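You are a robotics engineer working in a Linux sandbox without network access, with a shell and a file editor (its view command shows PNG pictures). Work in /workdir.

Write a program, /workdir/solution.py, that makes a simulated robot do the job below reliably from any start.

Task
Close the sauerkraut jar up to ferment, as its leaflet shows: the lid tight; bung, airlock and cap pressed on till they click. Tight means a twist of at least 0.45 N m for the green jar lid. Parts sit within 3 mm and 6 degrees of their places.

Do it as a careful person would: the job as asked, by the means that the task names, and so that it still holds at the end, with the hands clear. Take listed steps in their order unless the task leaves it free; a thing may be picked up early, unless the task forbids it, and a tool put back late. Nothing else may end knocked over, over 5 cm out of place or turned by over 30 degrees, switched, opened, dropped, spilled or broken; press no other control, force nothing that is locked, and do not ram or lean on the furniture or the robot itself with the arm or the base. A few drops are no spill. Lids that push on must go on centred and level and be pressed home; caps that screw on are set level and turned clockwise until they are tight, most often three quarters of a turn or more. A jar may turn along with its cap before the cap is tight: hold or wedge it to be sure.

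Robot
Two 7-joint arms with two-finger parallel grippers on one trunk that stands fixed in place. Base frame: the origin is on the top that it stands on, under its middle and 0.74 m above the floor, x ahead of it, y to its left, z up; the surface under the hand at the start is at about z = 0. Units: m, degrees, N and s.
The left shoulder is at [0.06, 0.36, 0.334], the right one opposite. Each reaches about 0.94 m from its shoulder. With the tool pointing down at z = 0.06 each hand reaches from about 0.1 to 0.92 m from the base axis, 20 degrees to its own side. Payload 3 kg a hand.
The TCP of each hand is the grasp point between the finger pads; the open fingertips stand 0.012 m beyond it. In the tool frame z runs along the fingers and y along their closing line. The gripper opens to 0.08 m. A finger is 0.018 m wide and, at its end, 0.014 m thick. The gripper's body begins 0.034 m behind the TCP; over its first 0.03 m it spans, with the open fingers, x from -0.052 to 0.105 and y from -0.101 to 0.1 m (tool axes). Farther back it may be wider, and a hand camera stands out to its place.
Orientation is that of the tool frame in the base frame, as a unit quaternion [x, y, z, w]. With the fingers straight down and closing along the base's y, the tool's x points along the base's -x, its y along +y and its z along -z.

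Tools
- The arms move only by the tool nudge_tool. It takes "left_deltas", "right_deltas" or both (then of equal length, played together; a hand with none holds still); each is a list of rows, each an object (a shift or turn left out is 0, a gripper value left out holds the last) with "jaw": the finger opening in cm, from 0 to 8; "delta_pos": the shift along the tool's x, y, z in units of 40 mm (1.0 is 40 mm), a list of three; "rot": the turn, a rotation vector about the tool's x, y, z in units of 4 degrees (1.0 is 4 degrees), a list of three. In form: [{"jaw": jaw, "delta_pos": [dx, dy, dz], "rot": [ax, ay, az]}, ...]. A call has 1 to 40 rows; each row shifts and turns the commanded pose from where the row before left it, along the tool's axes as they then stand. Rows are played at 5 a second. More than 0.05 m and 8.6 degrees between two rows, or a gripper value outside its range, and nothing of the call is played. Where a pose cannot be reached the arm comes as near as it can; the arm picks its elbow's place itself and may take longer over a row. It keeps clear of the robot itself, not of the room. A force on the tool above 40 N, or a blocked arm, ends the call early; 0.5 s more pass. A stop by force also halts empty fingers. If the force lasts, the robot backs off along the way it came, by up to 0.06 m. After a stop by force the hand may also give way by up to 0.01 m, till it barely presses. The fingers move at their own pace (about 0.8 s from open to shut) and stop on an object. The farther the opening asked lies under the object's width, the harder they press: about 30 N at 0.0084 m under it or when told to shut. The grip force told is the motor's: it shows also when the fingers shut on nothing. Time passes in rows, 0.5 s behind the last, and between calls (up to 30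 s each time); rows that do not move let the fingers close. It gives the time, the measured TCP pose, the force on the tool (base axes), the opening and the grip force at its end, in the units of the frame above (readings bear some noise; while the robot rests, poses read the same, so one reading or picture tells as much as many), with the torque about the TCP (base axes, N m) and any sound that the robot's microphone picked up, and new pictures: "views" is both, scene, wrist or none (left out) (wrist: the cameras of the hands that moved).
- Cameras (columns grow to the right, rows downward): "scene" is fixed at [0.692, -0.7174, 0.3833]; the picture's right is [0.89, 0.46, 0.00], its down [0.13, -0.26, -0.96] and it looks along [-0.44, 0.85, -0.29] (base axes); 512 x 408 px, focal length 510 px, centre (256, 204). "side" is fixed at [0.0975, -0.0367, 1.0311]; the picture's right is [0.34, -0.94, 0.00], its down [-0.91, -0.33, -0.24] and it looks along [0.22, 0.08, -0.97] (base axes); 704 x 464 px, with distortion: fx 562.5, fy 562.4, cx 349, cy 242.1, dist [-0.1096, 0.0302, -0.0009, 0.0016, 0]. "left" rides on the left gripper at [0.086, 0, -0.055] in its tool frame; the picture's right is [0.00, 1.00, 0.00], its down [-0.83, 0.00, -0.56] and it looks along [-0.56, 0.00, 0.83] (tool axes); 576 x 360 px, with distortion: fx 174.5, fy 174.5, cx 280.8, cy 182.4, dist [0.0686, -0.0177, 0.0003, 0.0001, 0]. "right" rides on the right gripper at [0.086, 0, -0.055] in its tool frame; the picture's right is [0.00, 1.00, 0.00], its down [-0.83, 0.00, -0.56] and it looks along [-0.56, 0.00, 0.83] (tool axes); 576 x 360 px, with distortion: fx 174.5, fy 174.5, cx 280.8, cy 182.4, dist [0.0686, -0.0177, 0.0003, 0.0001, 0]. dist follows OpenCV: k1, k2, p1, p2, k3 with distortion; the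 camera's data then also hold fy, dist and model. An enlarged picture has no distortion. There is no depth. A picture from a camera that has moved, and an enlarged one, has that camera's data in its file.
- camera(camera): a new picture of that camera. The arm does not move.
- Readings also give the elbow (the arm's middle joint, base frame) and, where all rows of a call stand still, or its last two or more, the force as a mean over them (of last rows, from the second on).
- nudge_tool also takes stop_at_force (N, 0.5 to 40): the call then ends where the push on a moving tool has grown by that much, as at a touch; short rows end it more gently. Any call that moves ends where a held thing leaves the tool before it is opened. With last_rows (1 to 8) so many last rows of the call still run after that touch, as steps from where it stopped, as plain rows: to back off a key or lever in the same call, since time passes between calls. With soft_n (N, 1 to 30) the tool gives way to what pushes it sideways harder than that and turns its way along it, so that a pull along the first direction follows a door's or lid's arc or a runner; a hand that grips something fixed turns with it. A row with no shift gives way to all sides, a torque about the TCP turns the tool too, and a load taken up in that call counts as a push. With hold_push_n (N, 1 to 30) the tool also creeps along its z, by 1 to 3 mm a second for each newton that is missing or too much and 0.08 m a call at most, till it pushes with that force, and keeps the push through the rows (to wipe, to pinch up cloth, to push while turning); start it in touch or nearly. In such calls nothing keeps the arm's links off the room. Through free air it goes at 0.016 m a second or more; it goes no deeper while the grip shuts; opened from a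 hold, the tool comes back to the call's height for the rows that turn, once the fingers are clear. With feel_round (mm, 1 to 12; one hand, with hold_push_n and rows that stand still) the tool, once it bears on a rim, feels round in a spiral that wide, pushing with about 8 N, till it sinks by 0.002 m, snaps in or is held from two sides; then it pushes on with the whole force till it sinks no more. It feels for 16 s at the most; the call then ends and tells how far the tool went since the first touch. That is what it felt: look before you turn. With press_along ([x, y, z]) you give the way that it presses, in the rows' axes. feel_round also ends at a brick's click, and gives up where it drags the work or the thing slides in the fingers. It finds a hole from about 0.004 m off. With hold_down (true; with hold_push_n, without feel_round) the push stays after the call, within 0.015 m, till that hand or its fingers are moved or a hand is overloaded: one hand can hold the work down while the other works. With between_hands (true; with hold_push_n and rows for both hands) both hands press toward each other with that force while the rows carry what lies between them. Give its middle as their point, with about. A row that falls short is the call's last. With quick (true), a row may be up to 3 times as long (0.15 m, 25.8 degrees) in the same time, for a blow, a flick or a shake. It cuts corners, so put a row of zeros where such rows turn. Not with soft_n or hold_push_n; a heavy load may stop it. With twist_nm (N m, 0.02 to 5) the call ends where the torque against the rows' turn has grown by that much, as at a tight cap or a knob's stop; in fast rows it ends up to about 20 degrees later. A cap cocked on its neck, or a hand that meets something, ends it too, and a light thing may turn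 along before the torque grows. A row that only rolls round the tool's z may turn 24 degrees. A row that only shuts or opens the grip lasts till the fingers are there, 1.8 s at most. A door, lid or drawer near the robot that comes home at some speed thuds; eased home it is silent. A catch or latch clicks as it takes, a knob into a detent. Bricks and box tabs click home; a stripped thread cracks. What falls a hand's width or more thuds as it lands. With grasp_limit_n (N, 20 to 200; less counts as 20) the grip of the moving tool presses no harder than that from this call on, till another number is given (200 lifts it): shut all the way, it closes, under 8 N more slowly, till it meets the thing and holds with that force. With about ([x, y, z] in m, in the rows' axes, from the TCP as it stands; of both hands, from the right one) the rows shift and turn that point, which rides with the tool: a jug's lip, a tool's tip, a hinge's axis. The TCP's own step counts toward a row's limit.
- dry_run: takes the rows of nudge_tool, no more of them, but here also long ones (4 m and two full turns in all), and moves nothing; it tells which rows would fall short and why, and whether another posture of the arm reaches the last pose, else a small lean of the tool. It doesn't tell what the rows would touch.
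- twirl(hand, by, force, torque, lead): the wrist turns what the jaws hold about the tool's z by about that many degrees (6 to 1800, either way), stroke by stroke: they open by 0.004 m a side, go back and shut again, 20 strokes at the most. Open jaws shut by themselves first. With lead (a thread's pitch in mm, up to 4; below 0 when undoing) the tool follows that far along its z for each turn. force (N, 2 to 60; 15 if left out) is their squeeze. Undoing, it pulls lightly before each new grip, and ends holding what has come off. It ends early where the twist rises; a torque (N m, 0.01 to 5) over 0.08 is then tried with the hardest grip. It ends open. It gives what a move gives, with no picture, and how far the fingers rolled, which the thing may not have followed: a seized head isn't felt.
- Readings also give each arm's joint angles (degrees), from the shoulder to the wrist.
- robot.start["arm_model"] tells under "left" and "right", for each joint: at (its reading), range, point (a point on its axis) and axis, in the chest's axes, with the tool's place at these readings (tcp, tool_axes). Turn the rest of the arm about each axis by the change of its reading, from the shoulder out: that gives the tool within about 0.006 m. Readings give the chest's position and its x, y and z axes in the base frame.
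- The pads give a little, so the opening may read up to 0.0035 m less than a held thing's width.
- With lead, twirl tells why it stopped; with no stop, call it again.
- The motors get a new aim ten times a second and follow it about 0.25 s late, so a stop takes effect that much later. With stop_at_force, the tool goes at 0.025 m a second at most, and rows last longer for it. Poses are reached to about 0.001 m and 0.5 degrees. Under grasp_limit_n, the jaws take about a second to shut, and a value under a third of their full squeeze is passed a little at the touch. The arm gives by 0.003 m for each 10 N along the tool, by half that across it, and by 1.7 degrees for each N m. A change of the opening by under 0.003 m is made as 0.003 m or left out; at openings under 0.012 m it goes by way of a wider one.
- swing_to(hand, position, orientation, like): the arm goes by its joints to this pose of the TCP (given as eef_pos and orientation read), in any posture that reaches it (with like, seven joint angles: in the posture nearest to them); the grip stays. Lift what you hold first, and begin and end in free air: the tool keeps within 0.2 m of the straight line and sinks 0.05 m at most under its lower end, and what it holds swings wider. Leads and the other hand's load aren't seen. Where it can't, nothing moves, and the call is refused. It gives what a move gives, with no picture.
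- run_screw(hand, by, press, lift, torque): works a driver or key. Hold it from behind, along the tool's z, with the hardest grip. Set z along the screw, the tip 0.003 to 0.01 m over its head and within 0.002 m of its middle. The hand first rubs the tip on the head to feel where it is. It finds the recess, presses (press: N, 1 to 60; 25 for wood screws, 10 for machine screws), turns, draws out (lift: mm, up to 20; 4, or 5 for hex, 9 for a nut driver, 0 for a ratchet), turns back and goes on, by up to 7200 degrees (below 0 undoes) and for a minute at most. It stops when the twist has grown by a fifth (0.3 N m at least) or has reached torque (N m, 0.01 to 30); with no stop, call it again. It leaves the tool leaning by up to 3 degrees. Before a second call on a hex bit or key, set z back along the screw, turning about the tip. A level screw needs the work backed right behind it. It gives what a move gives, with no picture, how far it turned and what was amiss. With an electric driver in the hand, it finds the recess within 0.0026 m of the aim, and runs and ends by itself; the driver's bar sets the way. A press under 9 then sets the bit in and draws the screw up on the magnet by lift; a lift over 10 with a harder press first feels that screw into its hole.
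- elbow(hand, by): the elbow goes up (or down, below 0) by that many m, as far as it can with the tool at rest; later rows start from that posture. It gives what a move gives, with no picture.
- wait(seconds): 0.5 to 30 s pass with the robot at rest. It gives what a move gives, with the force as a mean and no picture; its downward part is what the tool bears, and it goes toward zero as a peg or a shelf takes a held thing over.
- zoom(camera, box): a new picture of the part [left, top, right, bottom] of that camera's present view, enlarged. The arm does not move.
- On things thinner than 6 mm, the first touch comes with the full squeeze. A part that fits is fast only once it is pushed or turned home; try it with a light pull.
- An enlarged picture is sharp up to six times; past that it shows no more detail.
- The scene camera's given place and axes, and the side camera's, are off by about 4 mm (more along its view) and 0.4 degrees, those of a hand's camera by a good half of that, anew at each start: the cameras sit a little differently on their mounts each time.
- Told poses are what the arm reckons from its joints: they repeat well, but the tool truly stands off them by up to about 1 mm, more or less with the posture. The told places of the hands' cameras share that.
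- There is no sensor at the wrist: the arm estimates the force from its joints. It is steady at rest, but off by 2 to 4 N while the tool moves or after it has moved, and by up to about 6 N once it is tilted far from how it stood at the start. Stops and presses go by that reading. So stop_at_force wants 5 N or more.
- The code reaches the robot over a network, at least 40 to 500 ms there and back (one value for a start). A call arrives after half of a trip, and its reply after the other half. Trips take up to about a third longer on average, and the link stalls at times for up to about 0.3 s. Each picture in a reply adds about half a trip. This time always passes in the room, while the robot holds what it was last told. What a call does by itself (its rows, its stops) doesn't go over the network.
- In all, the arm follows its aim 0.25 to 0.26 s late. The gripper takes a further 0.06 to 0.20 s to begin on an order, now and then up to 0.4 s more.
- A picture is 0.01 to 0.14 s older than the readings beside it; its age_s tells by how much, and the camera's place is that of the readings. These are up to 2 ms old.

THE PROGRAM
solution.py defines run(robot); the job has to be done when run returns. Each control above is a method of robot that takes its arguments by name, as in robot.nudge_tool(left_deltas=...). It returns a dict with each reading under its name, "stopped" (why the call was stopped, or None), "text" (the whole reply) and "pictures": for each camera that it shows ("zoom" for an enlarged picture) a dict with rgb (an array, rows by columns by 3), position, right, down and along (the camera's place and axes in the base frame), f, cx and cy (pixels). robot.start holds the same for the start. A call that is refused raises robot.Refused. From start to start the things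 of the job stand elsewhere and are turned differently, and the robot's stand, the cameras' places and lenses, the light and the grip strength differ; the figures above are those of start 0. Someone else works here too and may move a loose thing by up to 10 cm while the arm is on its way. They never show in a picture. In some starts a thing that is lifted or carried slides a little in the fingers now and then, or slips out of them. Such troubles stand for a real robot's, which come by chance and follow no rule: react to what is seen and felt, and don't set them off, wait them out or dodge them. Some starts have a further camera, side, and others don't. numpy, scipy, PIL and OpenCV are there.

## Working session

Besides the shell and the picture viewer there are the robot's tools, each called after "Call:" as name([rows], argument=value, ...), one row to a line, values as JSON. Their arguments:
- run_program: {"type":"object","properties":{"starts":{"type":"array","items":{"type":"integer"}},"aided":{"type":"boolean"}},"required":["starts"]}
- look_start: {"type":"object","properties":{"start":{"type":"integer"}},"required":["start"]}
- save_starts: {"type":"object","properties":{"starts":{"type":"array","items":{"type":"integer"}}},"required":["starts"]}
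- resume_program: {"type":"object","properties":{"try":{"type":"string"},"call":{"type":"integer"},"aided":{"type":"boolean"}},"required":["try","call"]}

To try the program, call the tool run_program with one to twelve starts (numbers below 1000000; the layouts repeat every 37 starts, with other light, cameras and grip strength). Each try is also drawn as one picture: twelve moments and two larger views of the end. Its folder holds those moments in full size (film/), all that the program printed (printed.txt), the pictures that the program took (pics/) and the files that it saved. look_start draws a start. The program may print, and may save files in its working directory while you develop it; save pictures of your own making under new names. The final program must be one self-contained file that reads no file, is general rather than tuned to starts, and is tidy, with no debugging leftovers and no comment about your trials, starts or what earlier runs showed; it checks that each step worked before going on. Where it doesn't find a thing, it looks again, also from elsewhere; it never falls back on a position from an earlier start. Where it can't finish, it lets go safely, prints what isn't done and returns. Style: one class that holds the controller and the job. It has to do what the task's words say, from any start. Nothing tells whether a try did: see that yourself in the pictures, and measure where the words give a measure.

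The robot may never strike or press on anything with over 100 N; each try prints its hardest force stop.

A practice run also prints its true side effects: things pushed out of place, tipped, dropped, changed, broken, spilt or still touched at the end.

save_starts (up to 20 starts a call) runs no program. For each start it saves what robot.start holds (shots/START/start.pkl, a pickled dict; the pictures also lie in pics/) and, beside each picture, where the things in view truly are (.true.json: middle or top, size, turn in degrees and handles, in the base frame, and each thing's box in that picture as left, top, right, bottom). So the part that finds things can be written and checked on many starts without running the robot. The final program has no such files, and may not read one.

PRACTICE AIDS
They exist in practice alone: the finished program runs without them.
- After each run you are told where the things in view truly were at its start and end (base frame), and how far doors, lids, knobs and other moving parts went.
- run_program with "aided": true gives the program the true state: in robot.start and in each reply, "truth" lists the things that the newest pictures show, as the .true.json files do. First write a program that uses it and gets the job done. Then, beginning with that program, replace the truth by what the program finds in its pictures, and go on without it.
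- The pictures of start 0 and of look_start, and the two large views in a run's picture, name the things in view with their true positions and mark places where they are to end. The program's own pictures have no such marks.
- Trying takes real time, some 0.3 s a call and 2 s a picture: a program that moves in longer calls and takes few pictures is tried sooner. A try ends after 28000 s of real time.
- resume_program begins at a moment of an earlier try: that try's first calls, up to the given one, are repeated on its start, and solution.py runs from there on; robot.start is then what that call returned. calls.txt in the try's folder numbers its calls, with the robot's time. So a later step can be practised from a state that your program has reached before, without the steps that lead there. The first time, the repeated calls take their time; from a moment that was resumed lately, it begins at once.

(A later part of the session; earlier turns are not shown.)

Call:
run_program(starts=[152,153,154,155,156,157,158,159,220,221,222,223])

```text
start 152: the program ran to its end; ended at 984 s after 546 calls; force stops 0; side effects: none; picture: runs/165_start152/film.png
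truly, at the start (base frame, m): sauerkraut jar middle [0.345, -0.045, 0.059], turned 123.0 degrees; cabbage guard middle [0.227, 0.281, 0.027], turned 14.0 degrees; stoneware weight middle [0.258, 0.135, 0.024], turned -94.0 degrees; jar seal middle [0.406, 0.283, 0.015], turned -28.0 degrees; airlock bell middle [0.41, -0.221, 0.01], turned -89.0 degrees; green jar lid middle [0.383, 0.129, 0.028], turned -94.0 degrees; rubber bung middle [0.264, -0.33, 0.013], turned -9.0 degrees; airlock body middle [0.292, -0.183, 0.027], turned 137.0 degrees; airlock cap middle [0.216, -0.158, 0.011], turned -81.0 degrees; fermenting jar leaflet middle [0.584, -0.068, 0.133], turned -91.0 degrees; airlock board middle [0.305, -0.24, 0.017], turned -90.0 degrees
truly, at the end (base frame, m): sauerkraut jar middle [0.344, -0.045, 0.059], turned 115.0 degrees; cabbage guard middle [0.344, -0.046, 0.097], turned -55.0 degrees; stoneware weight middle [0.345, -0.046, 0.098], turned -149.0 degrees; jar seal middle [0.344, -0.045, 0.117], turned -111.0 degrees; airlock bell middle [0.344, -0.044, 0.182], turned 53.0 degrees; green jar lid middle [0.344, -0.045, 0.123], turned 39.0 degrees; rubber bung middle [0.344, -0.045, 0.141], turned 11.0 degrees; airlock body middle [0.344, -0.045, 0.172], turned -52.0 degrees; airlock cap middle [0.345, -0.045, 0.207], turned 28.0 degrees

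start 153: the program ran to its end; ended at 794 s after 497 calls; force stops 0; side effects: none; picture: runs/165_start153/film.png
truly, at the start (base frame, m): sauerkraut jar middle [0.341, 0.025, 0.059], turned -91.0 degrees; cabbage guard middle [0.258, 0.362, 0.027], turned 163.0 degrees; stoneware weight middle [0.242, 0.204, 0.024], turned 170.0 degrees; jar seal middle [0.418, 0.346, 0.015], turned -23.0 degrees; airlock bell middle [0.422, -0.287, 0.01], turned -3.0 degrees; green jar lid middle [0.405, 0.168, 0.028], turned -96.0 degrees; rubber bung middle [0.442, -0.097, 0.013], turned 112.0 degrees; airlock body middle [0.277, -0.09, 0.018], turned 101.0 degrees; airlock cap middle [0.269, -0.237, 0.014], turned 132.0 degrees; fermenting jar leaflet middle [0.623, -0.027, 0.133], turned -89.0 degrees; airlock board middle [0.355, -0.19, 0.017], turned -90.0 degrees; jar parts board middle [0.352, 0.234, 0.005], turned -96.0 degrees
truly, at the end (base frame, m): sauerkraut jar middle [0.341, 0.026, 0.059], turned -95.0 degrees; cabbage guard middle [0.341, 0.025, 0.097], turned 129.0 degrees; stoneware weight middle [0.341, 0.025, 0.098], turned -148.0 degrees; jar seal middle [0.341, 0.025, 0.117], turned -73.0 degrees; airlock bell middle [0.34, 0.026, 0.182], turned -177.0 degrees; green jar lid middle [0.341, 0.026, 0.123], turned 62.0 degrees; rubber bung middle [0.341, 0.026, 0.141], turned 140.0 degrees; airlock body middle [0.341, 0.026, 0.172], turned 96.0 degrees; airlock cap middle [0.341, 0.026, 0.207], turned -179.0 degrees

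start 154: the program ran to its end; ended at 759 s after 458 calls; force stops 0; side effects: none; picture: runs/165_start154/film.png
truly, at the start (base frame, m): sauerkraut jar middle [0.322, -0.008, 0.059], turned 58.0 degrees; cabbage guard middle [0.257, 0.306, 0.027], turned 109.0 degrees; stoneware weight middle [0.234, 0.183, 0.021], turned -58.0 degrees; jar seal middle [0.39, 0.362, 0.013], turned 12.0 degrees; airlock bell middle [0.378, -0.117, 0.027], turned 147.0 degrees; green jar lid middle [0.43, 0.165, 0.028], turned -90.0 degrees; rubber bung middle [0.44, -0.137, 0.022], turned 28.0 degrees; airlock body middle [0.392, -0.23, 0.027], turned -12.0 degrees; airlock cap middle [0.307, -0.234, 0.015], turned 28.0 degrees; fermenting jar leaflet middle [0.623, 0.014, 0.133], turned -87.0 degrees; airlock board middle [0.384, -0.193, 0.017], turned -80.0 degrees; jar parts board middle [0.37, 0.225, 0.005], turned -90.0 degrees
truly, at the end (base frame, m): sauerkraut jar middle [0.321, -0.008, 0.059], turned 56.0 degrees; cabbage guard middle [0.321, -0.008, 0.097], turned 121.0 degrees; stoneware weight middle [0.322, -0.008, 0.098], turned -16.0 degrees; jar seal middle [0.321, -0.009, 0.117], turned -46.0 degrees; airlock bell middle [0.321, -0.007, 0.182], turned 147.0 degrees; green jar lid middle [0.321, -0.008, 0.123], turned 53.0 degrees; rubber bung middle [0.321, -0.008, 0.141], turned 64.0 degrees; airlock body middle [0.322, -0.008, 0.172], turned -44.0 degrees; airlock cap middle [0.322, -0.008, 0.207], turned 49.0 degrees

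start 155: the program ran to its end; ended at 646 s after 488 calls; force stops 0; side effects: none; picture: runs/165_start155/film.png
truly, at the start (base frame, m): sauerkraut jar middle [0.341, 0.004, 0.059], turned 24.0 degrees; cabbage guard middle [0.26, 0.408, 0.023], turned -10.0 degrees; stoneware weight middle [0.256, 0.263, 0.024], turned 89.0 degrees; jar seal middle [0.433, 0.356, 0.012], turned 123.0 degrees; airlock bell middle [0.397, -0.148, 0.027], turned -90.0 degrees; green jar lid middle [0.363, 0.181, 0.028], turned -98.0 degrees; rubber bung middle [0.332, -0.125, 0.022], turned 76.0 degrees; airlock body middle [0.494, -0.169, 0.018], turned 3.0 degrees; airlock cap middle [0.3, -0.274, 0.014], turned -119.0 degrees; fermenting jar leaflet middle [0.618, -0.071, 0.133], turned -96.0 degrees; airlock board middle [0.355, -0.19, 0.017], turned -90.0 degrees; jar parts board middle [0.312, 0.248, 0.005], turned -98.0 degrees
truly, at the end (base frame, m): sauerkraut jar middle [0.34, 0.004, 0.059], turned 20.0 degrees; cabbage guard middle [0.34, 0.004, 0.097], turned -45.0 degrees; stoneware weight middle [0.34, 0.004, 0.098], turned 104.0 degrees; jar seal middle [0.341, 0.003, 0.117], turned 22.0 degrees; airlock bell middle [0.339, 0.004, 0.182], turned -87.0 degrees; green jar lid middle [0.34, 0.004, 0.123], turned 22.0 degrees; rubber bung middle [0.34, 0.004, 0.141], turned 113.0 degrees; airlock body middle [0.34, 0.004, 0.172], turned 158.0 degrees; airlock cap middle [0.34, 0.004, 0.207], turned 91.0 degrees

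start 156: the program ran to its end; ended at 740 s after 517 calls; force stops 0; side effects: none; picture: runs/165_start156/film.png
truly, at the start (base frame, m): sauerkraut jar middle [0.271, -0.009, 0.059], turned -172.0 degrees; cabbage guard middle [0.288, 0.361, 0.025], turned -172.0 degrees; stoneware weight middle [0.202, 0.169, 0.024], turned -3.0 degrees; jar seal middle [0.463, 0.275, 0.012], turned 90.0 degrees; airlock bell middle [0.217, -0.089, 0.01], turned 25.0 degrees; green jar lid middle [0.327, 0.155, 0.028], turned 157.0 degrees; rubber bung middle [0.373, -0.278, 0.012], turned -166.0 degrees; airlock body middle [0.367, -0.19, 0.027], turned -179.0 degrees; airlock cap middle [0.385, -0.108, 0.012], turned 99.0 degrees; fermenting jar leaflet middle [0.565, -0.001, 0.133], turned -88.0 degrees; airlock board middle [0.299, -0.185, 0.017], turned -87.0 degrees; jar parts board middle [0.32, 0.225, 0.005], turned -90.0 degrees
truly, at the end (base frame, m): sauerkraut jar middle [0.271, -0.009, 0.059], turned -175.0 degrees; cabbage guard middle [0.271, -0.009, 0.097], turned -141.0 degrees; stoneware weight middle [0.271, -0.01, 0.098], turned 32.0 degrees; jar seal middle [0.271, -0.009, 0.117], turned 20.0 degrees; airlock bell middle [0.271, -0.009, 0.182], turned -35.0 degrees; green jar lid middle [0.271, -0.009, 0.123], turned -68.0 degrees; rubber bung middle [0.271, -0.009, 0.141], turned 160.0 degrees; airlock body middle [0.271, -0.009, 0.172], turned -58.0 degrees; airlock cap middle [0.27, -0.009, 0.207], turned 141.0 degrees

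start 157: the program ran to its end; ended at 695 s after 514 calls; force stops 0; side effects: none; picture: runs/165_start157/film.png
truly, at the start (base frame, m): sauerkraut jar middle [0.373, 0.17, 0.059], turned 179.0 degrees; cabbage guard middle [0.232, 0.513, 0.025], turned -94.0 degrees; stoneware weight middle [0.272, 0.346, 0.024], turned -118.0 degrees; jar seal middle [0.396, 0.5, 0.015], turned -95.0 degrees; airlock bell middle [0.441, 0.06, 0.01], turned -24.0 degrees; green jar lid middle [0.425, 0.326, 0.028], turned -89.0 degrees; rubber bung middle [0.278, 0.052, 0.013], turned -126.0 degrees; airlock body middle [0.381, -0.182, 0.018], turned -102.0 degrees; airlock cap middle [0.28, -0.093, 0.016], turned 9.0 degrees; fermenting jar leaflet middle [0.612, 0.06, 0.133], turned -92.0 degrees; jar parts board middle [0.364, 0.385, 0.005], turned -89.0 degrees; airlock board middle [0.355, -0.04, 0.017], turned -90.0 degrees
truly, at the end (base frame, m): sauerkraut jar middle [0.373, 0.17, 0.059], turned 179.0 degrees; cabbage guard middle [0.373, 0.17, 0.097], turned 7.0 degrees; stoneware weight middle [0.374, 0.17, 0.098], turned -100.0 degrees; jar seal middle [0.373, 0.17, 0.117], turned -115.0 degrees; airlock bell middle [0.372, 0.171, 0.182], turned -61.0 degrees; green jar lid middle [0.373, 0.17, 0.123], turned 65.0 degrees; rubber bung middle [0.373, 0.17, 0.141], turned -107.0 degrees; airlock body middle [0.373, 0.17, 0.172], turned 139.0 degrees; airlock cap middle [0.373, 0.17, 0.207], turned -7.0 degrees

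start 158: the program ran to its end; ended at 680 s after 518 calls; force stops 0; side effects: none; picture: runs/165_start158/film.png
truly, at the start (base frame, m): sauerkraut jar middle [0.302, -0.108, 0.059], turned 122.0 degrees; cabbage guard middle [0.274, 0.188, 0.027], turned -91.0 degrees; stoneware weight middle [0.296, 0.304, 0.015], turned 160.0 degrees; jar seal middle [0.462, 0.195, 0.015], turned 179.0 degrees; airlock bell middle [0.43, -0.249, 0.027], turned -164.0 degrees; green jar lid middle [0.335, 0.06, 0.028], turned -117.0 degrees; rubber bung middle [0.348, -0.221, 0.022], turned -123.0 degrees; airlock body middle [0.373, -0.368, 0.026], turned -130.0 degrees; airlock cap middle [0.297, -0.313, 0.016], turned 88.0 degrees; fermenting jar leaflet middle [0.59, -0.167, 0.133], turned -93.0 degrees; jar parts board middle [0.337, 0.124, 0.005], turned -91.0 degrees; airlock board middle [0.355, -0.29, 0.017], turned -90.0 degrees
truly, at the end (base frame, m): sauerkraut jar middle [0.302, -0.109, 0.059], turned 121.0 degrees; cabbage guard middle [0.301, -0.109, 0.097], turned 126.0 degrees; stoneware weight middle [0.302, -0.108, 0.098], turned 161.0 degrees; jar seal middle [0.302, -0.109, 0.117], turned 166.0 degrees; airlock bell middle [0.302, -0.108, 0.182], turned -166.0 degrees; green jar lid middle [0.302, -0.109, 0.123], turned 54.0 degrees; rubber bung middle [0.302, -0.109, 0.141], turned -120.0 degrees; airlock body middle [0.302, -0.109, 0.172], turned -17.0 degrees; airlock cap middle [0.302, -0.109, 0.207], turned -31.0 degrees

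start 159: the program ran to its end; ended at 852 s after 501 calls; force stops 0; side effects: none; picture: runs/165_start159/film.png
truly, at the start (base frame, m): sauerkraut jar middle [0.339, -0.033, 0.059], turned 88.0 degrees; cabbage guard middle [0.314, 0.269, 0.027], turned 113.0 degrees; stoneware weight middle [0.182, 0.184, 0.021], turned -32.0 degrees; jar seal middle [0.43, 0.302, 0.013], turned -8.0 degrees; airlock bell middle [0.345, -0.23, 0.027], turned 98.0 degrees; green jar lid middle [0.389, 0.135, 0.028], turned -84.0 degrees; rubber bung middle [0.212, -0.22, 0.022], turned 178.0 degrees; airlock body middle [0.25, -0.074, 0.018], turned -62.0 degrees; airlock cap middle [0.25, -0.284, 0.016], turned -98.0 degrees; fermenting jar leaflet middle [0.59, -0.059, 0.133], turned -89.0 degrees; jar parts board middle [0.323, 0.189, 0.005], turned -84.0 degrees; airlock board middle [0.274, -0.249, 0.017], turned -94.0 degrees
truly, at the end (base frame, m): sauerkraut jar middle [0.339, -0.033, 0.059], turned 86.0 degrees; cabbage guard middle [0.339, -0.034, 0.097], turned 133.0 degrees; stoneware weight middle [0.339, -0.034, 0.098], turned 11.0 degrees; jar seal middle [0.339, -0.032, 0.117], turned -25.0 degrees; airlock bell middle [0.339, -0.033, 0.182], turned 85.0 degrees; green jar lid middle [0.339, -0.033, 0.123], turned 62.0 degrees; rubber bung middle [0.339, -0.033, 0.141], turned 134.0 degrees; airlock body middle [0.339, -0.033, 0.172], turned -7.0 degrees; airlock cap middle [0.339, -0.033, 0.207], turned -132.0 degrees

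start 220: the program ran to its end; ended at 696 s after 466 calls; force stops 0; side effects: none; picture: runs/165_start220/film.png
truly, at the start (base frame, m): sauerkraut jar middle [0.39, -0.03, 0.059], turned -88.0 degrees; cabbage guard middle [0.274, 0.363, 0.027], turned 16.0 degrees; stoneware weight middle [0.238, 0.203, 0.024], turned 122.0 degrees; jar seal middle [0.469, 0.322, 0.013], turned 138.0 degrees; airlock bell middle [0.378, -0.256, 0.027], turned -96.0 degrees; green jar lid middle [0.397, 0.171, 0.028], turned -95.0 degrees; rubber bung middle [0.268, -0.126, 0.013], turned -20.0 degrees; airlock body middle [0.341, -0.181, 0.027], turned 174.0 degrees; airlock cap middle [0.283, -0.233, 0.012], turned -175.0 degrees; fermenting jar leaflet middle [0.631, -0.012, 0.133], turned -89.0 degrees; airlock board middle [0.381, -0.205, 0.017], turned -102.0 degrees; jar parts board middle [0.343, 0.236, 0.005], turned -95.0 degrees
truly, at the end (base frame, m): sauerkraut jar middle [0.39, -0.031, 0.059], turned -90.0 degrees; cabbage guard middle [0.389, -0.031, 0.097], turned 31.0 degrees; stoneware weight middle [0.39, -0.031, 0.098], turned 164.0 degrees; jar seal middle [0.39, -0.032, 0.117], turned 126.0 degrees; airlock bell middle [0.39, -0.031, 0.182], turned -67.0 degrees; green jar lid middle [0.39, -0.031, 0.123], turned 92.0 degrees; rubber bung middle [0.39, -0.031, 0.141], turned -36.0 degrees; airlock body middle [0.39, -0.031, 0.172], turned -72.0 degrees; airlock cap middle [0.39, -0.031, 0.207], turned 154.0 degrees

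start 221: the program ran to its end; ended at 666 s after 496 calls; force stops 0; side effects: none; picture: runs/165_start221/film.png
truly, at the start (base frame, m): sauerkraut jar middle [0.421, 0.048, 0.059], turned -3.0 degrees; cabbage guard middle [0.253, 0.397, 0.027], turned -84.0 degrees; stoneware weight middle [0.228, 0.249, 0.021], turned 94.0 degrees; jar seal middle [0.514, 0.388, 0.011], turned -36.0 degrees; airlock bell middle [0.352, -0.157, 0.027], turned 151.0 degrees; green jar lid middle [0.349, 0.23, 0.028], turned 95.0 degrees; rubber bung middle [0.287, -0.046, 0.013], turned 59.0 degrees; airlock body middle [0.559, -0.228, 0.018], turned -9.0 degrees; airlock cap middle [0.291, -0.22, 0.016], turned -164.0 degrees; fermenting jar leaflet middle [0.618, 0.066, 0.133], turned -87.0 degrees; jar parts board middle [0.366, 0.286, 0.005], turned -92.0 degrees; airlock board middle [0.352, -0.168, 0.017], turned -86.0 degrees
truly, at the end (base frame, m): sauerkraut jar middle [0.42, 0.047, 0.059], turned -6.0 degrees; cabbage guard middle [0.421, 0.047, 0.097], turned -97.0 degrees; stoneware weight middle [0.421, 0.048, 0.098], turned 11.0 degrees; jar seal middle [0.42, 0.047, 0.117], turned -73.0 degrees; airlock bell middle [0.42, 0.047, 0.182], turned 167.0 degrees; green jar lid middle [0.42, 0.047, 0.123], turned -141.0 degrees; rubber bung middle [0.42, 0.047, 0.141], turned 57.0 degrees; airlock body middle [0.42, 0.047, 0.172], turned 152.0 degrees; airlock cap middle [0.42, 0.047, 0.207], turned -46.0 degrees

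start 222: the program ran to its end; ended at 658 s after 486 calls; force stops 0; side effects: none; picture: runs/165_start222/film.png
truly, at the start (base frame, m): sauerkraut jar middle [0.292, 0.011, 0.059], turned -55.0 degrees; cabbage guard middle [0.319, 0.4, 0.023], turned 99.0 degrees; stoneware weight middle [0.263, 0.258, 0.024], turned 61.0 degrees; jar seal middle [0.472, 0.357, 0.012], turned -106.0 degrees; airlock bell middle [0.319, -0.08, 0.01], turned 173.0 degrees; green jar lid middle [0.401, 0.204, 0.028], turned -136.0 degrees; rubber bung middle [0.376, -0.142, 0.022], turned 60.0 degrees; airlock body middle [0.384, -0.282, 0.024], turned -30.0 degrees; airlock cap middle [0.292, -0.272, 0.014], turned -176.0 degrees; fermenting jar leaflet middle [0.617, -0.019, 0.133], turned -97.0 degrees; airlock board middle [0.355, -0.19, 0.017], turned -90.0 degrees; jar parts board middle [0.346, 0.247, 0.005], turned -95.0 degrees
truly, at the end (base frame, m): sauerkraut jar middle [0.292, 0.011, 0.059], turned -57.0 degrees; cabbage guard middle [0.291, 0.011, 0.097], turned 107.0 degrees; stoneware weight middle [0.292, 0.011, 0.098], turned 82.0 degrees; jar seal middle [0.292, 0.011, 0.117], turned -136.0 degrees; airlock bell middle [0.292, 0.012, 0.182], turned -159.0 degrees; green jar lid middle [0.292, 0.011, 0.123], turned 18.0 degrees; rubber bung middle [0.292, 0.011, 0.141], turned 88.0 degrees; airlock body middle [0.292, 0.011, 0.172], turned -42.0 degrees; airlock cap middle [0.292, 0.011, 0.207], turned 86.0 degrees

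start 223: the program ran to its end; ended at 745 s after 472 calls; force stops 0; side effects: none; picture: runs/165_start223/film.png
truly, at the start (base frame, m): sauerkraut jar middle [0.284, 0.055, 0.059], turned 57.0 degrees; cabbage guard middle [0.196, 0.396, 0.027], turned 123.0 degrees; stoneware weight middle [0.227, 0.227, 0.024], turned -106.0 degrees; jar seal middle [0.318, 0.462, 0.011], turned -14.0 degrees; airlock bell middle [0.264, -0.099, 0.027], turned -46.0 degrees; green jar lid middle [0.369, 0.242, 0.028], turned -88.0 degrees; rubber bung middle [0.394, -0.231, 0.013], turned 81.0 degrees; airlock body middle [0.361, -0.117, 0.027], turned -62.0 degrees; airlock cap middle [0.221, -0.205, 0.013], turned 57.0 degrees; fermenting jar leaflet middle [0.566, 0.097, 0.133], turned -93.0 degrees; airlock board middle [0.305, -0.14, 0.017], turned -90.0 degrees
truly, at the end (base frame, m): sauerkraut jar middle [0.285, 0.054, 0.059], turned 53.0 degrees; cabbage guard middle [0.285, 0.055, 0.097], turned 57.0 degrees; stoneware weight middle [0.285, 0.054, 0.098], turned -142.0 degrees; jar seal middle [0.285, 0.054, 0.117], turned -52.0 degrees; airlock bell middle [0.285, 0.055, 0.182], turned -29.0 degrees; green jar lid middle [0.285, 0.054, 0.123], turned 62.0 degrees; rubber bung middle [0.285, 0.054, 0.141], turned 127.0 degrees; airlock body middle [0.285, 0.054, 0.172], turned -87.0 degrees; airlock cap middle [0.285, 0.054, 0.207], turned 27.0 degrees
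```

```bash
cd /workdir; grep -n 'truth\|pickle\|open(' solution.py; wc -c runs/165_*/printed.txt | tail -13; head -3 runs/165_start223/calls.txt | cut -c1-200; for d in runs/165_*; do echo $d $(grep -c -i 'snap\|click' $d/calls.txt) $(grep -c -i 'thud' $d/calls.txt); done
```

```text
1653:    def reopen(self):
1672:            self.reopen()
0 runs/165_start152/printed.txt
0 runs/165_start153/printed.txt
0 runs/165_start154/printed.txt
0 runs/165_start155/printed.txt
0 runs/165_start156/printed.txt
0 runs/165_start157/printed.txt
0 runs/165_start158/printed.txt
0 runs/165_start159/printed.txt
0 runs/165_start220/printed.txt
0 runs/165_start221/printed.txt
0 runs/165_start222/printed.txt
0 runs/165_start223/printed.txt
0 total
1 2.9 s swing_to
2 6.1 s swing_to
3 8.0 s swing_to
runs/165_start152 0 0
runs/165_start153 0 0
runs/165_start154 0 0
runs/165_start155 0 0
runs/165_start156 0 0
runs/165_start157 0 0
runs/165_start158 0 0
runs/165_start159 0 0
runs/165_start220 0 0
runs/165_start221 0 0
runs/165_start222 0 0
runs/165_start223 0 0
```

View /workdir/runs/165_start223/film.png

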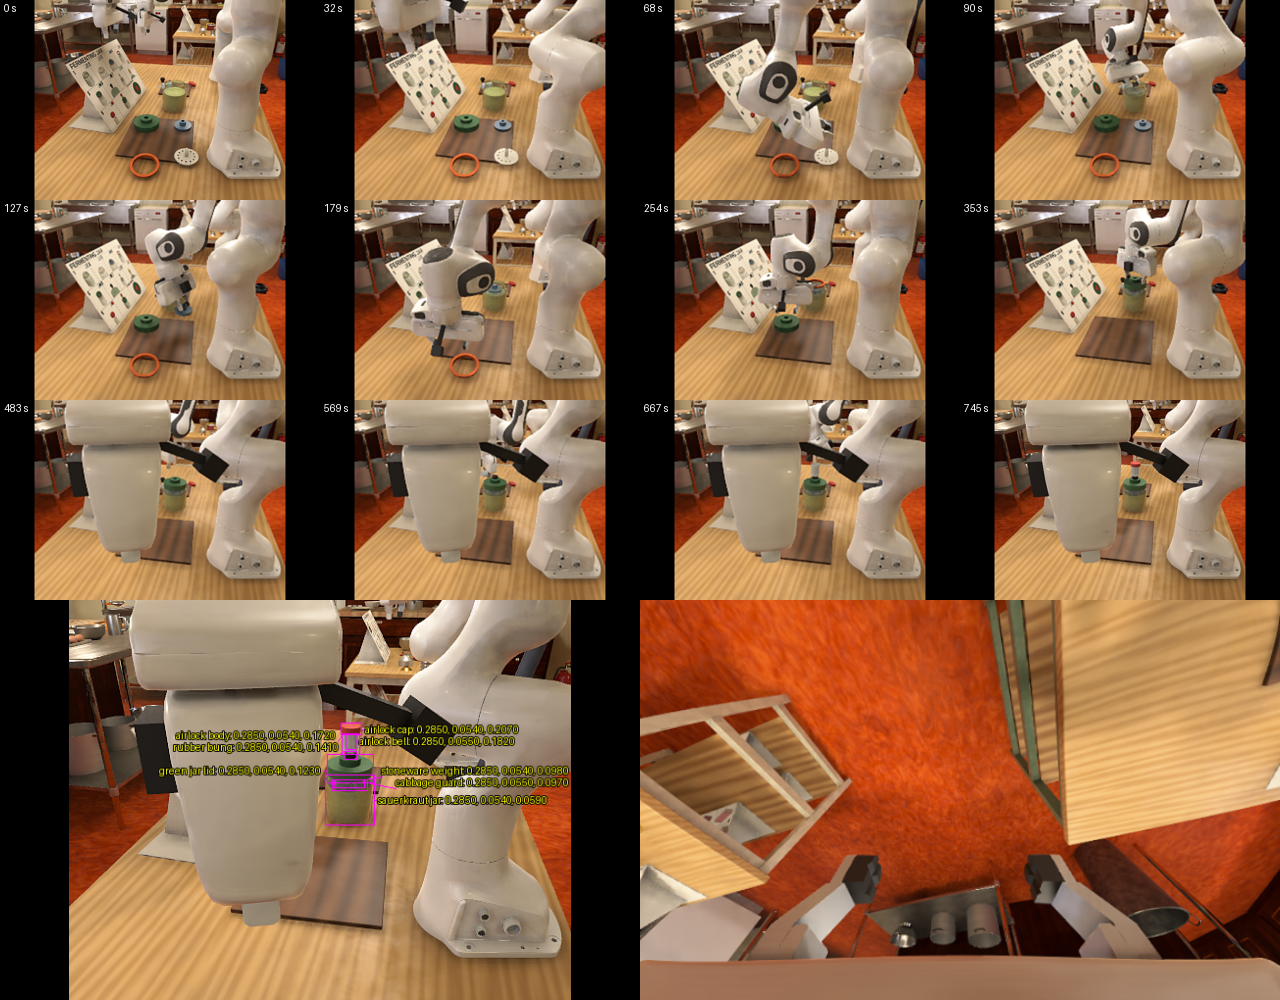

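Call:
run_program(starts=[234,235,236,237,238,239,240,241,242,243,244,245])

```text
start 234: the program ran to its end; ended at 612 s after 463 calls; force stops 0; side effects: none; picture: runs/166_start234/film.png
truly, at the start (base frame, m): sauerkraut jar middle [0.339, 0.093, 0.059], turned -172.0 degrees; cabbage guard middle [0.258, 0.445, 0.027], turned -177.0 degrees; stoneware weight middle [0.223, 0.28, 0.02], turned 54.0 degrees; jar seal middle [0.467, 0.471, 0.012], turned -43.0 degrees; airlock bell middle [0.421, -0.194, 0.018], turned 72.0 degrees; green jar lid middle [0.417, 0.321, 0.028], turned -180.0 degrees; rubber bung middle [0.33, -0.011, 0.022], turned 26.0 degrees; airlock body middle [0.399, -0.091, 0.027], turned -77.0 degrees; airlock cap middle [0.271, -0.02, 0.012], turned -178.0 degrees; jar parts board middle [0.366, 0.325, 0.005], turned -91.0 degrees; fermenting jar leaflet middle [0.627, 0.033, 0.133], turned -92.0 degrees; airlock board middle [0.355, -0.09, 0.017], turned -90.0 degrees
truly, at the end (base frame, m): sauerkraut jar middle [0.34, 0.093, 0.059], turned -174.0 degrees; cabbage guard middle [0.339, 0.091, 0.097], turned 173.0 degrees; stoneware weight middle [0.339, 0.092, 0.098], turned -40.0 degrees; jar seal middle [0.341, 0.094, 0.117], turned -74.0 degrees; airlock bell middle [0.34, 0.094, 0.182], turned 117.0 degrees; green jar lid middle [0.34, 0.093, 0.123], turned -40.0 degrees; rubber bung middle [0.34, 0.093, 0.141], turned 12.0 degrees; airlock body middle [0.34, 0.093, 0.172], turned -50.0 degrees; airlock cap middle [0.34, 0.093, 0.207], turned 93.0 degrees

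start 235: the program ran to its end; ended at 623 s after 493 calls; force stops 0; side effects: none; picture: runs/166_start235/film.png
truly, at the start (base frame, m): sauerkraut jar middle [0.324, 0.007, 0.059], turned -73.0 degrees; cabbage guard middle [0.254, 0.306, 0.027], turned 98.0 degrees; stoneware weight middle [0.245, 0.188, 0.024], turned -90.0 degrees; jar seal middle [0.419, 0.308, 0.015], turned -158.0 degrees; airlock bell middle [0.396, -0.284, 0.018], turned -19.0 degrees; green jar lid middle [0.351, 0.164, 0.028], turned 170.0 degrees; rubber bung middle [0.262, -0.125, 0.011], turned 47.0 degrees; airlock body middle [0.485, -0.084, 0.018], turned -127.0 degrees; airlock cap middle [0.291, -0.184, 0.016], turned -137.0 degrees; fermenting jar leaflet middle [0.613, 0.012, 0.133], turned -86.0 degrees; jar parts board middle [0.335, 0.233, 0.005], turned -93.0 degrees; airlock board middle [0.355, -0.19, 0.017], turned -90.0 degrees
truly, at the end (base frame, m): sauerkraut jar middle [0.325, 0.007, 0.059], turned -74.0 degrees; cabbage guard middle [0.326, 0.007, 0.097], turned 112.0 degrees; stoneware weight middle [0.326, 0.007, 0.098], turned -43.0 degrees; jar seal middle [0.326, 0.007, 0.117], turned -168.0 degrees; airlock bell middle [0.324, 0.007, 0.182], turned 4.0 degrees; green jar lid middle [0.325, 0.007, 0.123], turned -30.0 degrees; rubber bung middle [0.325, 0.007, 0.141], turned 6.0 degrees; airlock body middle [0.325, 0.007, 0.172], turned 112.0 degrees; airlock cap middle [0.325, 0.007, 0.207], turned 14.0 degrees

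start 236: the program ran to its end; ended at 653 s after 480 calls; force stops 0; side effects: none; picture: runs/166_start236/film.png
truly, at the start (base frame, m): sauerkraut jar middle [0.332, 0.091, 0.059], turned 108.0 degrees; cabbage guard middle [0.232, 0.474, 0.024], turned 176.0 degrees; stoneware weight middle [0.263, 0.308, 0.024], turned 93.0 degrees; jar seal middle [0.456, 0.42, 0.012], turned -29.0 degrees; airlock bell middle [0.227, 0.004, 0.018], turned -52.0 degrees; green jar lid middle [0.373, 0.262, 0.028], turned -93.0 degrees; rubber bung middle [0.268, -0.063, 0.022], turned 6.0 degrees; airlock body middle [0.42, -0.281, 0.018], turned 101.0 degrees; airlock cap middle [0.345, -0.055, 0.016], turned 70.0 degrees; fermenting jar leaflet middle [0.58, 0.117, 0.133], turned -88.0 degrees; jar parts board middle [0.316, 0.325, 0.005], turned -93.0 degrees; airlock board middle [0.305, -0.09, 0.017], turned -90.0 degrees
truly, at the end (base frame, m): sauerkraut jar middle [0.332, 0.091, 0.059], turned 106.0 degrees; cabbage guard middle [0.332, 0.092, 0.097], turned -118.0 degrees; stoneware weight middle [0.332, 0.092, 0.098], turned 41.0 degrees; jar seal middle [0.332, 0.091, 0.117], turned -51.0 degrees; airlock bell middle [0.332, 0.091, 0.182], turned -6.0 degrees; green jar lid middle [0.332, 0.091, 0.123], turned 57.0 degrees; rubber bung middle [0.332, 0.091, 0.141], turned 45.0 degrees; airlock body middle [0.332, 0.091, 0.172], turned 160.0 degrees; airlock cap middle [0.332, 0.091, 0.207], turned 82.0 degrees

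start 237: the program ran to its end; ended at 721 s after 468 calls; force stops 0; side effects: none; picture: runs/166_start237/film.png
truly, at the start (base frame, m): sauerkraut jar middle [0.347, 0.014, 0.059], turned 92.0 degrees; cabbage guard middle [0.255, 0.278, 0.027], turned 151.0 degrees; stoneware weight middle [0.305, 0.163, 0.024], turned -90.0 degrees; jar seal middle [0.46, 0.302, 0.015], turned 85.0 degrees; airlock bell middle [0.306, -0.098, 0.018], turned -109.0 degrees; green jar lid middle [0.43, 0.165, 0.028], turned -90.0 degrees; rubber bung middle [0.375, -0.195, 0.022], turned 24.0 degrees; airlock body middle [0.427, -0.078, 0.018], turned -151.0 degrees; airlock cap middle [0.291, -0.218, 0.016], turned -12.0 degrees; fermenting jar leaflet middle [0.625, 0.052, 0.133], turned -90.0 degrees; jar parts board middle [0.37, 0.225, 0.005], turned -90.0 degrees; airlock board middle [0.363, -0.213, 0.017], turned -77.0 degrees
truly, at the end (base frame, m): sauerkraut jar middle [0.347, 0.013, 0.059], turned 91.0 degrees; cabbage guard middle [0.348, 0.013, 0.097], turned 173.0 degrees; stoneware weight middle [0.349, 0.012, 0.098], turned -102.0 degrees; jar seal middle [0.347, 0.013, 0.117], turned 45.0 degrees; airlock bell middle [0.348, 0.013, 0.182], turned -86.0 degrees; green jar lid middle [0.347, 0.013, 0.123], turned 51.0 degrees; rubber bung middle [0.348, 0.013, 0.141], turned 74.0 degrees; airlock body middle [0.348, 0.013, 0.172], turned -180.0 degrees; airlock cap middle [0.348, 0.013, 0.207], turned 113.0 degrees

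start 238: the program ran to its end; ended at 653 s after 504 calls; force stops 0; side effects: none; picture: runs/166_start238/film.png
truly, at the start (base frame, m): sauerkraut jar middle [0.321, 0.018, 0.059], turned 174.0 degrees; cabbage guard middle [0.214, 0.278, 0.027], turned -13.0 degrees; stoneware weight middle [0.22, 0.167, 0.024], turned -132.0 degrees; jar seal middle [0.422, 0.354, 0.013], turned 77.0 degrees; airlock bell middle [0.397, -0.157, 0.018], turned -135.0 degrees; green jar lid middle [0.379, 0.193, 0.028], turned 49.0 degrees; rubber bung middle [0.321, -0.185, 0.022], turned 60.0 degrees; airlock body middle [0.357, -0.373, 0.018], turned 94.0 degrees; airlock cap middle [0.297, -0.116, 0.014], turned -32.0 degrees; fermenting jar leaflet middle [0.583, 0.021, 0.133], turned -91.0 degrees; airlock board middle [0.294, -0.202, 0.017], turned -83.0 degrees
truly, at the end (base frame, m): sauerkraut jar middle [0.321, 0.018, 0.059], turned 173.0 degrees; cabbage guard middle [0.321, 0.018, 0.097], turned 30.0 degrees; stoneware weight middle [0.321, 0.018, 0.098], turned 57.0 degrees; jar seal middle [0.322, 0.018, 0.117], turned 58.0 degrees; airlock bell middle [0.321, 0.019, 0.182], turned -146.0 degrees; green jar lid middle [0.321, 0.018, 0.123], turned -180.0 degrees; rubber bung middle [0.321, 0.018, 0.141], turned 50.0 degrees; airlock body middle [0.321, 0.018, 0.172], turned -57.0 degrees; airlock cap middle [0.321, 0.018, 0.207], turned -17.0 degrees

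start 239: the program ran to its end; ended at 671 s after 485 calls; force stops 0; side effects: none; picture: runs/166_start239/film.png
truly, at the start (base frame, m): sauerkraut jar middle [0.326, 0.082, 0.059], turned 95.0 degrees; cabbage guard middle [0.236, 0.407, 0.025], turned 42.0 degrees; stoneware weight middle [0.278, 0.29, 0.024], turned -28.0 degrees; jar seal middle [0.424, 0.458, 0.015], turned 117.0 degrees; airlock bell middle [0.286, -0.019, 0.027], turned -48.0 degrees; green jar lid middle [0.426, 0.289, 0.028], turned -93.0 degrees; rubber bung middle [0.262, -0.083, 0.013], turned -98.0 degrees; airlock body middle [0.354, -0.055, 0.027], turned 40.0 degrees; airlock cap middle [0.323, -0.161, 0.016], turned 12.0 degrees; fermenting jar leaflet middle [0.628, 0.211, 0.133], turned -90.0 degrees; jar parts board middle [0.369, 0.352, 0.005], turned -93.0 degrees
truly, at the end (base frame, m): sauerkraut jar middle [0.326, 0.082, 0.059], turned 93.0 degrees; cabbage guard middle [0.327, 0.082, 0.097], turned -23.0 degrees; stoneware weight middle [0.326, 0.081, 0.098], turned -9.0 degrees; jar seal middle [0.326, 0.082, 0.117], turned 27.0 degrees; airlock bell middle [0.326, 0.081, 0.182], turned -63.0 degrees; green jar lid middle [0.326, 0.082, 0.123], turned 45.0 degrees; rubber bung middle [0.326, 0.082, 0.141], turned -98.0 degrees; airlock body middle [0.326, 0.082, 0.172], turned -40.0 degrees; airlock cap middle [0.326, 0.082, 0.207], turned 76.0 degrees

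start 240: the program ran to its end; ended at 608 s after 468 calls; force stops 0; side effects: none; picture: runs/166_start240/film.png
truly, at the start (base frame, m): sauerkraut jar middle [0.239, 0.053, 0.059], turned 84.0 degrees; cabbage guard middle [0.192, 0.386, 0.027], turned 38.0 degrees; stoneware weight middle [0.214, 0.223, 0.024], turned 132.0 degrees; jar seal middle [0.308, 0.41, 0.015], turned -62.0 degrees; airlock bell middle [0.265, -0.079, 0.027], turned -41.0 degrees; green jar lid middle [0.36, 0.257, 0.028], turned -74.0 degrees; rubber bung middle [0.227, -0.134, 0.022], turned 173.0 degrees; airlock body middle [0.36, -0.133, 0.027], turned 45.0 degrees; airlock cap middle [0.257, -0.183, 0.016], turned -80.0 degrees; fermenting jar leaflet middle [0.572, 0.03, 0.133], turned -93.0 degrees; airlock board middle [0.292, -0.135, 0.017], turned -80.0 degrees; jar parts board middle [0.285, 0.298, 0.005], turned -74.0 degrees
truly, at the end (base frame, m): sauerkraut jar middle [0.239, 0.052, 0.059], turned 83.0 degrees; cabbage guard middle [0.239, 0.052, 0.097], turned 33.0 degrees; stoneware weight middle [0.238, 0.052, 0.098], turned 161.0 degrees; jar seal middle [0.239, 0.052, 0.117], turned -36.0 degrees; airlock bell middle [0.239, 0.052, 0.182], turned -6.0 degrees; green jar lid middle [0.239, 0.052, 0.123], turned 71.0 degrees; rubber bung middle [0.239, 0.052, 0.141], turned -50.0 degrees; airlock body middle [0.239, 0.052, 0.172], turned 10.0 degrees; airlock cap middle [0.239, 0.052, 0.207], turned 52.0 degrees

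start 241: the program ran to its end; ended at 905 s after 505 calls; force stops 0; side effects: none; picture: runs/166_start241/film.png
truly, at the start (base frame, m): sauerkraut jar middle [0.262, 0.002, 0.059], turned -32.0 degrees; cabbage guard middle [0.2, 0.288, 0.027], turned 78.0 degrees; stoneware weight middle [0.185, 0.164, 0.024], turned 115.0 degrees; jar seal middle [0.361, 0.335, 0.015], turned -65.0 degrees; airlock bell middle [0.275, -0.084, 0.01], turned -5.0 degrees; green jar lid middle [0.359, 0.169, 0.028], turned -91.0 degrees; rubber bung middle [0.383, -0.145, 0.022], turned 61.0 degrees; airlock body middle [0.377, -0.339, 0.018], turned -161.0 degrees; airlock cap middle [0.256, -0.197, 0.016], turned -55.0 degrees; fermenting jar leaflet middle [0.558, 0.045, 0.133], turned -87.0 degrees; airlock board middle [0.305, -0.188, 0.017], turned -91.0 degrees
truly, at the end (base frame, m): sauerkraut jar middle [0.262, 0.002, 0.059], turned -34.0 degrees; cabbage guard middle [0.262, 0.002, 0.097], turned 96.0 degrees; stoneware weight middle [0.262, 0.002, 0.098], turned 112.0 degrees; jar seal middle [0.262, 0.001, 0.117], turned -94.0 degrees; airlock bell middle [0.262, 0.002, 0.182], turned -66.0 degrees; green jar lid middle [0.262, 0.002, 0.123], turned 45.0 degrees; rubber bung middle [0.262, 0.002, 0.141], turned 105.0 degrees; airlock body middle [0.262, 0.001, 0.172], turned 86.0 degrees; airlock cap middle [0.262, 0.001, 0.207], turned 137.0 degrees

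start 242: the program ran to its end; ended at 1221 s after 918 calls; force stops 0; side effects: kraut guard on the floor; picture: runs/166_start242/film.png
truly, at the start (base frame, m): sauerkraut jar middle [0.352, 0.057, 0.059], turned -119.0 degrees; cabbage guard middle [0.296, 0.432, 0.024], turned -88.0 degrees; stoneware weight middle [0.319, 0.229, 0.024], turned -118.0 degrees; jar seal middle [0.475, 0.365, 0.015], turned 92.0 degrees; airlock bell middle [0.257, -0.098, 0.01], turned -90.0 degrees; green jar lid middle [0.43, 0.236, 0.028], turned -87.0 degrees; rubber bung middle [0.432, -0.187, 0.022], turned 149.0 degrees; airlock body middle [0.364, -0.234, 0.024], turned -164.0 degrees; airlock cap middle [0.44, -0.065, 0.012], turned 98.0 degrees; fermenting jar leaflet middle [0.641, 0.028, 0.133], turned -90.0 degrees; jar parts board middle [0.367, 0.293, 0.005], turned -87.0 degrees; airlock board middle [0.355, -0.14, 0.017], turned -90.0 degrees
truly, at the end (base frame, m): sauerkraut jar middle [0.352, 0.057, 0.059], turned -119.0 degrees; cabbage guard middle [0.236, 0.796, -0.722], turned 79.0 degrees; stoneware weight middle [0.319, 0.229, 0.024], turned -118.0 degrees; jar seal middle [0.475, 0.365, 0.015], turned 92.0 degrees; airlock bell middle [0.257, -0.098, 0.01], turned -90.0 degrees; green jar lid middle [0.43, 0.236, 0.028], turned -87.0 degrees; rubber bung middle [0.432, -0.187, 0.022], turned 149.0 degrees; airlock body middle [0.364, -0.234, 0.024], turned -164.0 degrees; airlock cap middle [0.44, -0.065, 0.012], turned 98.0 degrees
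Not done: guard, weight, seal, lid, bung, body, bell, cap; the guard is nowhere to be seen.

start 243: the program ran to its end; ended at 771 s after 525 calls; force stops 1, the hardest at 40 N; side effects: none; picture: runs/166_start243/film.png
truly, at the start (base frame, m): sauerkraut jar middle [0.324, -0.002, 0.059], turned 117.0 degrees; cabbage guard middle [0.265, 0.324, 0.027], turned -99.0 degrees; stoneware weight middle [0.248, 0.176, 0.022], turned 137.0 degrees; jar seal middle [0.429, 0.336, 0.015], turned 130.0 degrees; airlock bell middle [0.37, -0.176, 0.027], turned -58.0 degrees; green jar lid middle [0.443, 0.173, 0.028], turned -87.0 degrees; rubber bung middle [0.448, -0.064, 0.013], turned -69.0 degrees; airlock body middle [0.368, -0.293, 0.018], turned -100.0 degrees; airlock cap middle [0.281, -0.119, 0.013], turned -150.0 degrees; fermenting jar leaflet middle [0.629, 0.022, 0.133], turned -92.0 degrees; jar parts board middle [0.38, 0.229, 0.005], turned -87.0 degrees; airlock board middle [0.364, -0.183, 0.017], turned -94.0 degrees
truly, at the end (base frame, m): sauerkraut jar middle [0.324, -0.003, 0.059], turned 117.0 degrees; cabbage guard middle [0.324, -0.003, 0.097], turned -85.0 degrees; stoneware weight middle [0.324, -0.003, 0.098], turned 56.0 degrees; jar seal middle [0.324, -0.003, 0.117], turned 94.0 degrees; airlock bell middle [0.325, -0.003, 0.182], turned -27.0 degrees; green jar lid middle [0.324, -0.003, 0.123], turned 30.0 degrees; rubber bung middle [0.324, -0.003, 0.141], turned -128.0 degrees; airlock body middle [0.324, -0.003, 0.172], turned -92.0 degrees; airlock cap middle [0.324, -0.003, 0.207], turned 27.0 degrees

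start 244: the program ran to its end; ended at 680 s after 504 calls; force stops 0; side effects: none; picture: runs/166_start244/film.png
truly, at the start (base frame, m): sauerkraut jar middle [0.396, -0.013, 0.059], turned -119.0 degrees; cabbage guard middle [0.238, 0.363, 0.025], turned -164.0 degrees; stoneware weight middle [0.262, 0.208, 0.024], turned 29.0 degrees; jar seal middle [0.466, 0.338, 0.013], turned -35.0 degrees; airlock bell middle [0.324, -0.284, 0.01], turned -4.0 degrees; green jar lid middle [0.4, 0.158, 0.028], turned -99.0 degrees; rubber bung middle [0.352, -0.124, 0.022], turned 177.0 degrees; airlock body middle [0.432, -0.21, 0.026], turned -141.0 degrees; airlock cap middle [0.301, -0.202, 0.016], turned 121.0 degrees; fermenting jar leaflet middle [0.609, 0.023, 0.133], turned -90.0 degrees; airlock board middle [0.354, -0.185, 0.017], turned -89.0 degrees; jar parts board middle [0.35, 0.226, 0.005], turned -99.0 degrees
truly, at the end (base frame, m): sauerkraut jar middle [0.396, -0.013, 0.059], turned -120.0 degrees; cabbage guard middle [0.396, -0.013, 0.097], turned 86.0 degrees; jar seal middle [0.397, -0.012, 0.117], turned -80.0 degrees; airlock bell middle [0.397, -0.013, 0.182], turned 175.0 degrees; green jar lid middle [0.396, -0.013, 0.123], turned 81.0 degrees; rubber bung middle [0.396, -0.013, 0.141], turned 153.0 degrees; airlock body middle [0.396, -0.013, 0.172], turned 80.0 degrees; airlock cap middle [0.396, -0.013, 0.207], turned -77.0 degrees
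truly, parts that move: pink tart box inner wall turns from 90 (shut) to 0 (open) degrees: -0 at the start, -0 to -0 on the way, -0 at the end; pink tart box front wall turns from 90 (shut) to 0 (open) degrees: -0 at the start, -0 to -0 on the way, -0 at the end

start 245: the program ran to its end; ended at 725 s after 513 calls; force stops 0; side effects: none; picture: runs/166_start245/film.png
truly, at the start (base frame, m): sauerkraut jar middle [0.238, 0.002, 0.059], turned -141.0 degrees; cabbage guard middle [0.213, 0.358, 0.027], turned 171.0 degrees; stoneware weight middle [0.18, 0.164, 0.021], turned -1.0 degrees; jar seal middle [0.379, 0.386, 0.012], turned -164.0 degrees; airlock bell middle [0.338, -0.287, 0.01], turned 177.0 degrees; green jar lid middle [0.391, 0.245, 0.028], turned -119.0 degrees; rubber bung middle [0.212, -0.148, 0.013], turned -179.0 degrees; airlock body middle [0.332, -0.17, 0.027], turned -124.0 degrees; airlock cap middle [0.392, -0.22, 0.013], turned 77.0 degrees; fermenting jar leaflet middle [0.583, -0.011, 0.133], turned -90.0 degrees; jar parts board middle [0.32, 0.239, 0.005], turned -93.0 degrees
truly, at the end (base frame, m): sauerkraut jar middle [0.238, 0.002, 0.059], turned -142.0 degrees; cabbage guard middle [0.238, 0.002, 0.097], turned 135.0 degrees; stoneware weight middle [0.238, 0.002, 0.098], turned -6.0 degrees; jar seal middle [0.238, 0.002, 0.117], turned 144.0 degrees; airlock bell middle [0.238, 0.001, 0.182], turned 38.0 degrees; green jar lid middle [0.238, 0.002, 0.123], turned 29.0 degrees; rubber bung middle [0.238, 0.002, 0.141], turned -14.0 degrees; airlock body middle [0.238, 0.002, 0.172], turned -65.0 degrees; airlock cap middle [0.238, 0.002, 0.207], turned 153.0 degrees
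```

```bash
cd /workdir; cmp solution.py solution_clean8.py && echo same; sed -n 25,90p runs/166_start242/calls.txt | cut -c1-140; ls runs/166_start242/pics | grep png | sed -n 18,40p; ls runs/166_start242/film; wc -c runs/166_*/printed.txt
```

```text
same
25 28.1 s swing_to
26 29.3 s wait
27 29.4 s zoom
28 29.8 s zoom
29 30.1 s zoom
30 31.6 s zoom
31 32.2 s zoom
32 33.0 s zoom
33 34.3 s zoom
34 36.6 s swing_to
35 39.3 s swing_to
36 41.3 s swing_to
37 42.5 s wait
38 42.6 s zoom
39 47.3 s swing_to
40 49.4 s swing_to
41 51.5 s swing_to
42 52.7 s wait
43 52.8 s zoom
44 54.6 s nudge_tool
45 57.0 s nudge_tool
46 59.5 s nudge_tool
47 60.5 s nudge_tool
48 62.2 s nudge_tool
49 63.8 s swing_to
50 65.5 s swing_to
51 67.6 s swing_to
52 69.6 s swing_to
53 70.8 s wait
54 70.9 s zoom
55 71.5 s zoom
56 73.8 s nudge_tool
57 74.6 s nudge_tool
58 79.9 s nudge_tool
59 81.0 s nudge_tool
60 82.4 s nudge_tool
61 83.8 s nudge_tool
62 84.7 s nudge_tool
63 85.8 s wait
64 86.0 s zoom
65 86.4 s zoom
66 88.5 s nudge_tool
67 89.6 s wait
68 89.8 s zoom
69 90.2 s zoom
70 92.2 s nudge_tool
71 93.4 s wait
72 93.5 s zoom
73 93.9 s zoom
74 96.2 s nudge_tool
75 97.9 s swing_to
76 99.0 s wait
77 99.2 s zoom
78 102.2 s swing_to
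79 104.6 s swing_to
80 107.1 s swing_to
81 108.2 s wait
82 108.3 s zoom
83 108.7 s zoom
84 109.5 s zoom
85 110.2 s zoom
86 110.9 s zoom
87 113.2 s swing_to
88 114.3 s wait
89 114.5 s zoom
90 114.8 s zoom
020_zoom.png
022_zoom.png
023_zoom.png
024_zoom.png
032_zoom.png
033_zoom.png
034_zoom.png
035_zoom.png
036_zoom.png
037_zoom.png
038_zoom.png
045_zoom.png
051_zoom.png
066_zoom.png
067_zoom.png
079_zoom.png
080_zoom.png
083_zoom.png
084_zoom.png
088_zoom.png
089_zoom.png
094_zoom.png
100_zoom.png
00_0s.png
01_37s.png
02_86s.png
03_124s.png
04_198s.png
05_277s.png
06_428s.png
07_593s.png
08_732s.png
09_857s.png
10_1056s.png
11_1221s.png
 0 runs/166_start234/printed.txt
 0 runs/166_start235/printed.txt
 0 runs/166_start236/printed.txt
 0 runs/166_start237/printed.txt
 0 runs/166_start238/printed.txt
 0 runs/166_start239/printed.txt
 0 runs/166_start240/printed.txt
 0 runs/166_start241/printed.txt
92 runs/166_start242/printed.txt
 0 runs/166_start243/printed.txt
 0 runs/166_start244/printed.txt
 0 runs/166_start245/printed.txt
92 total
```

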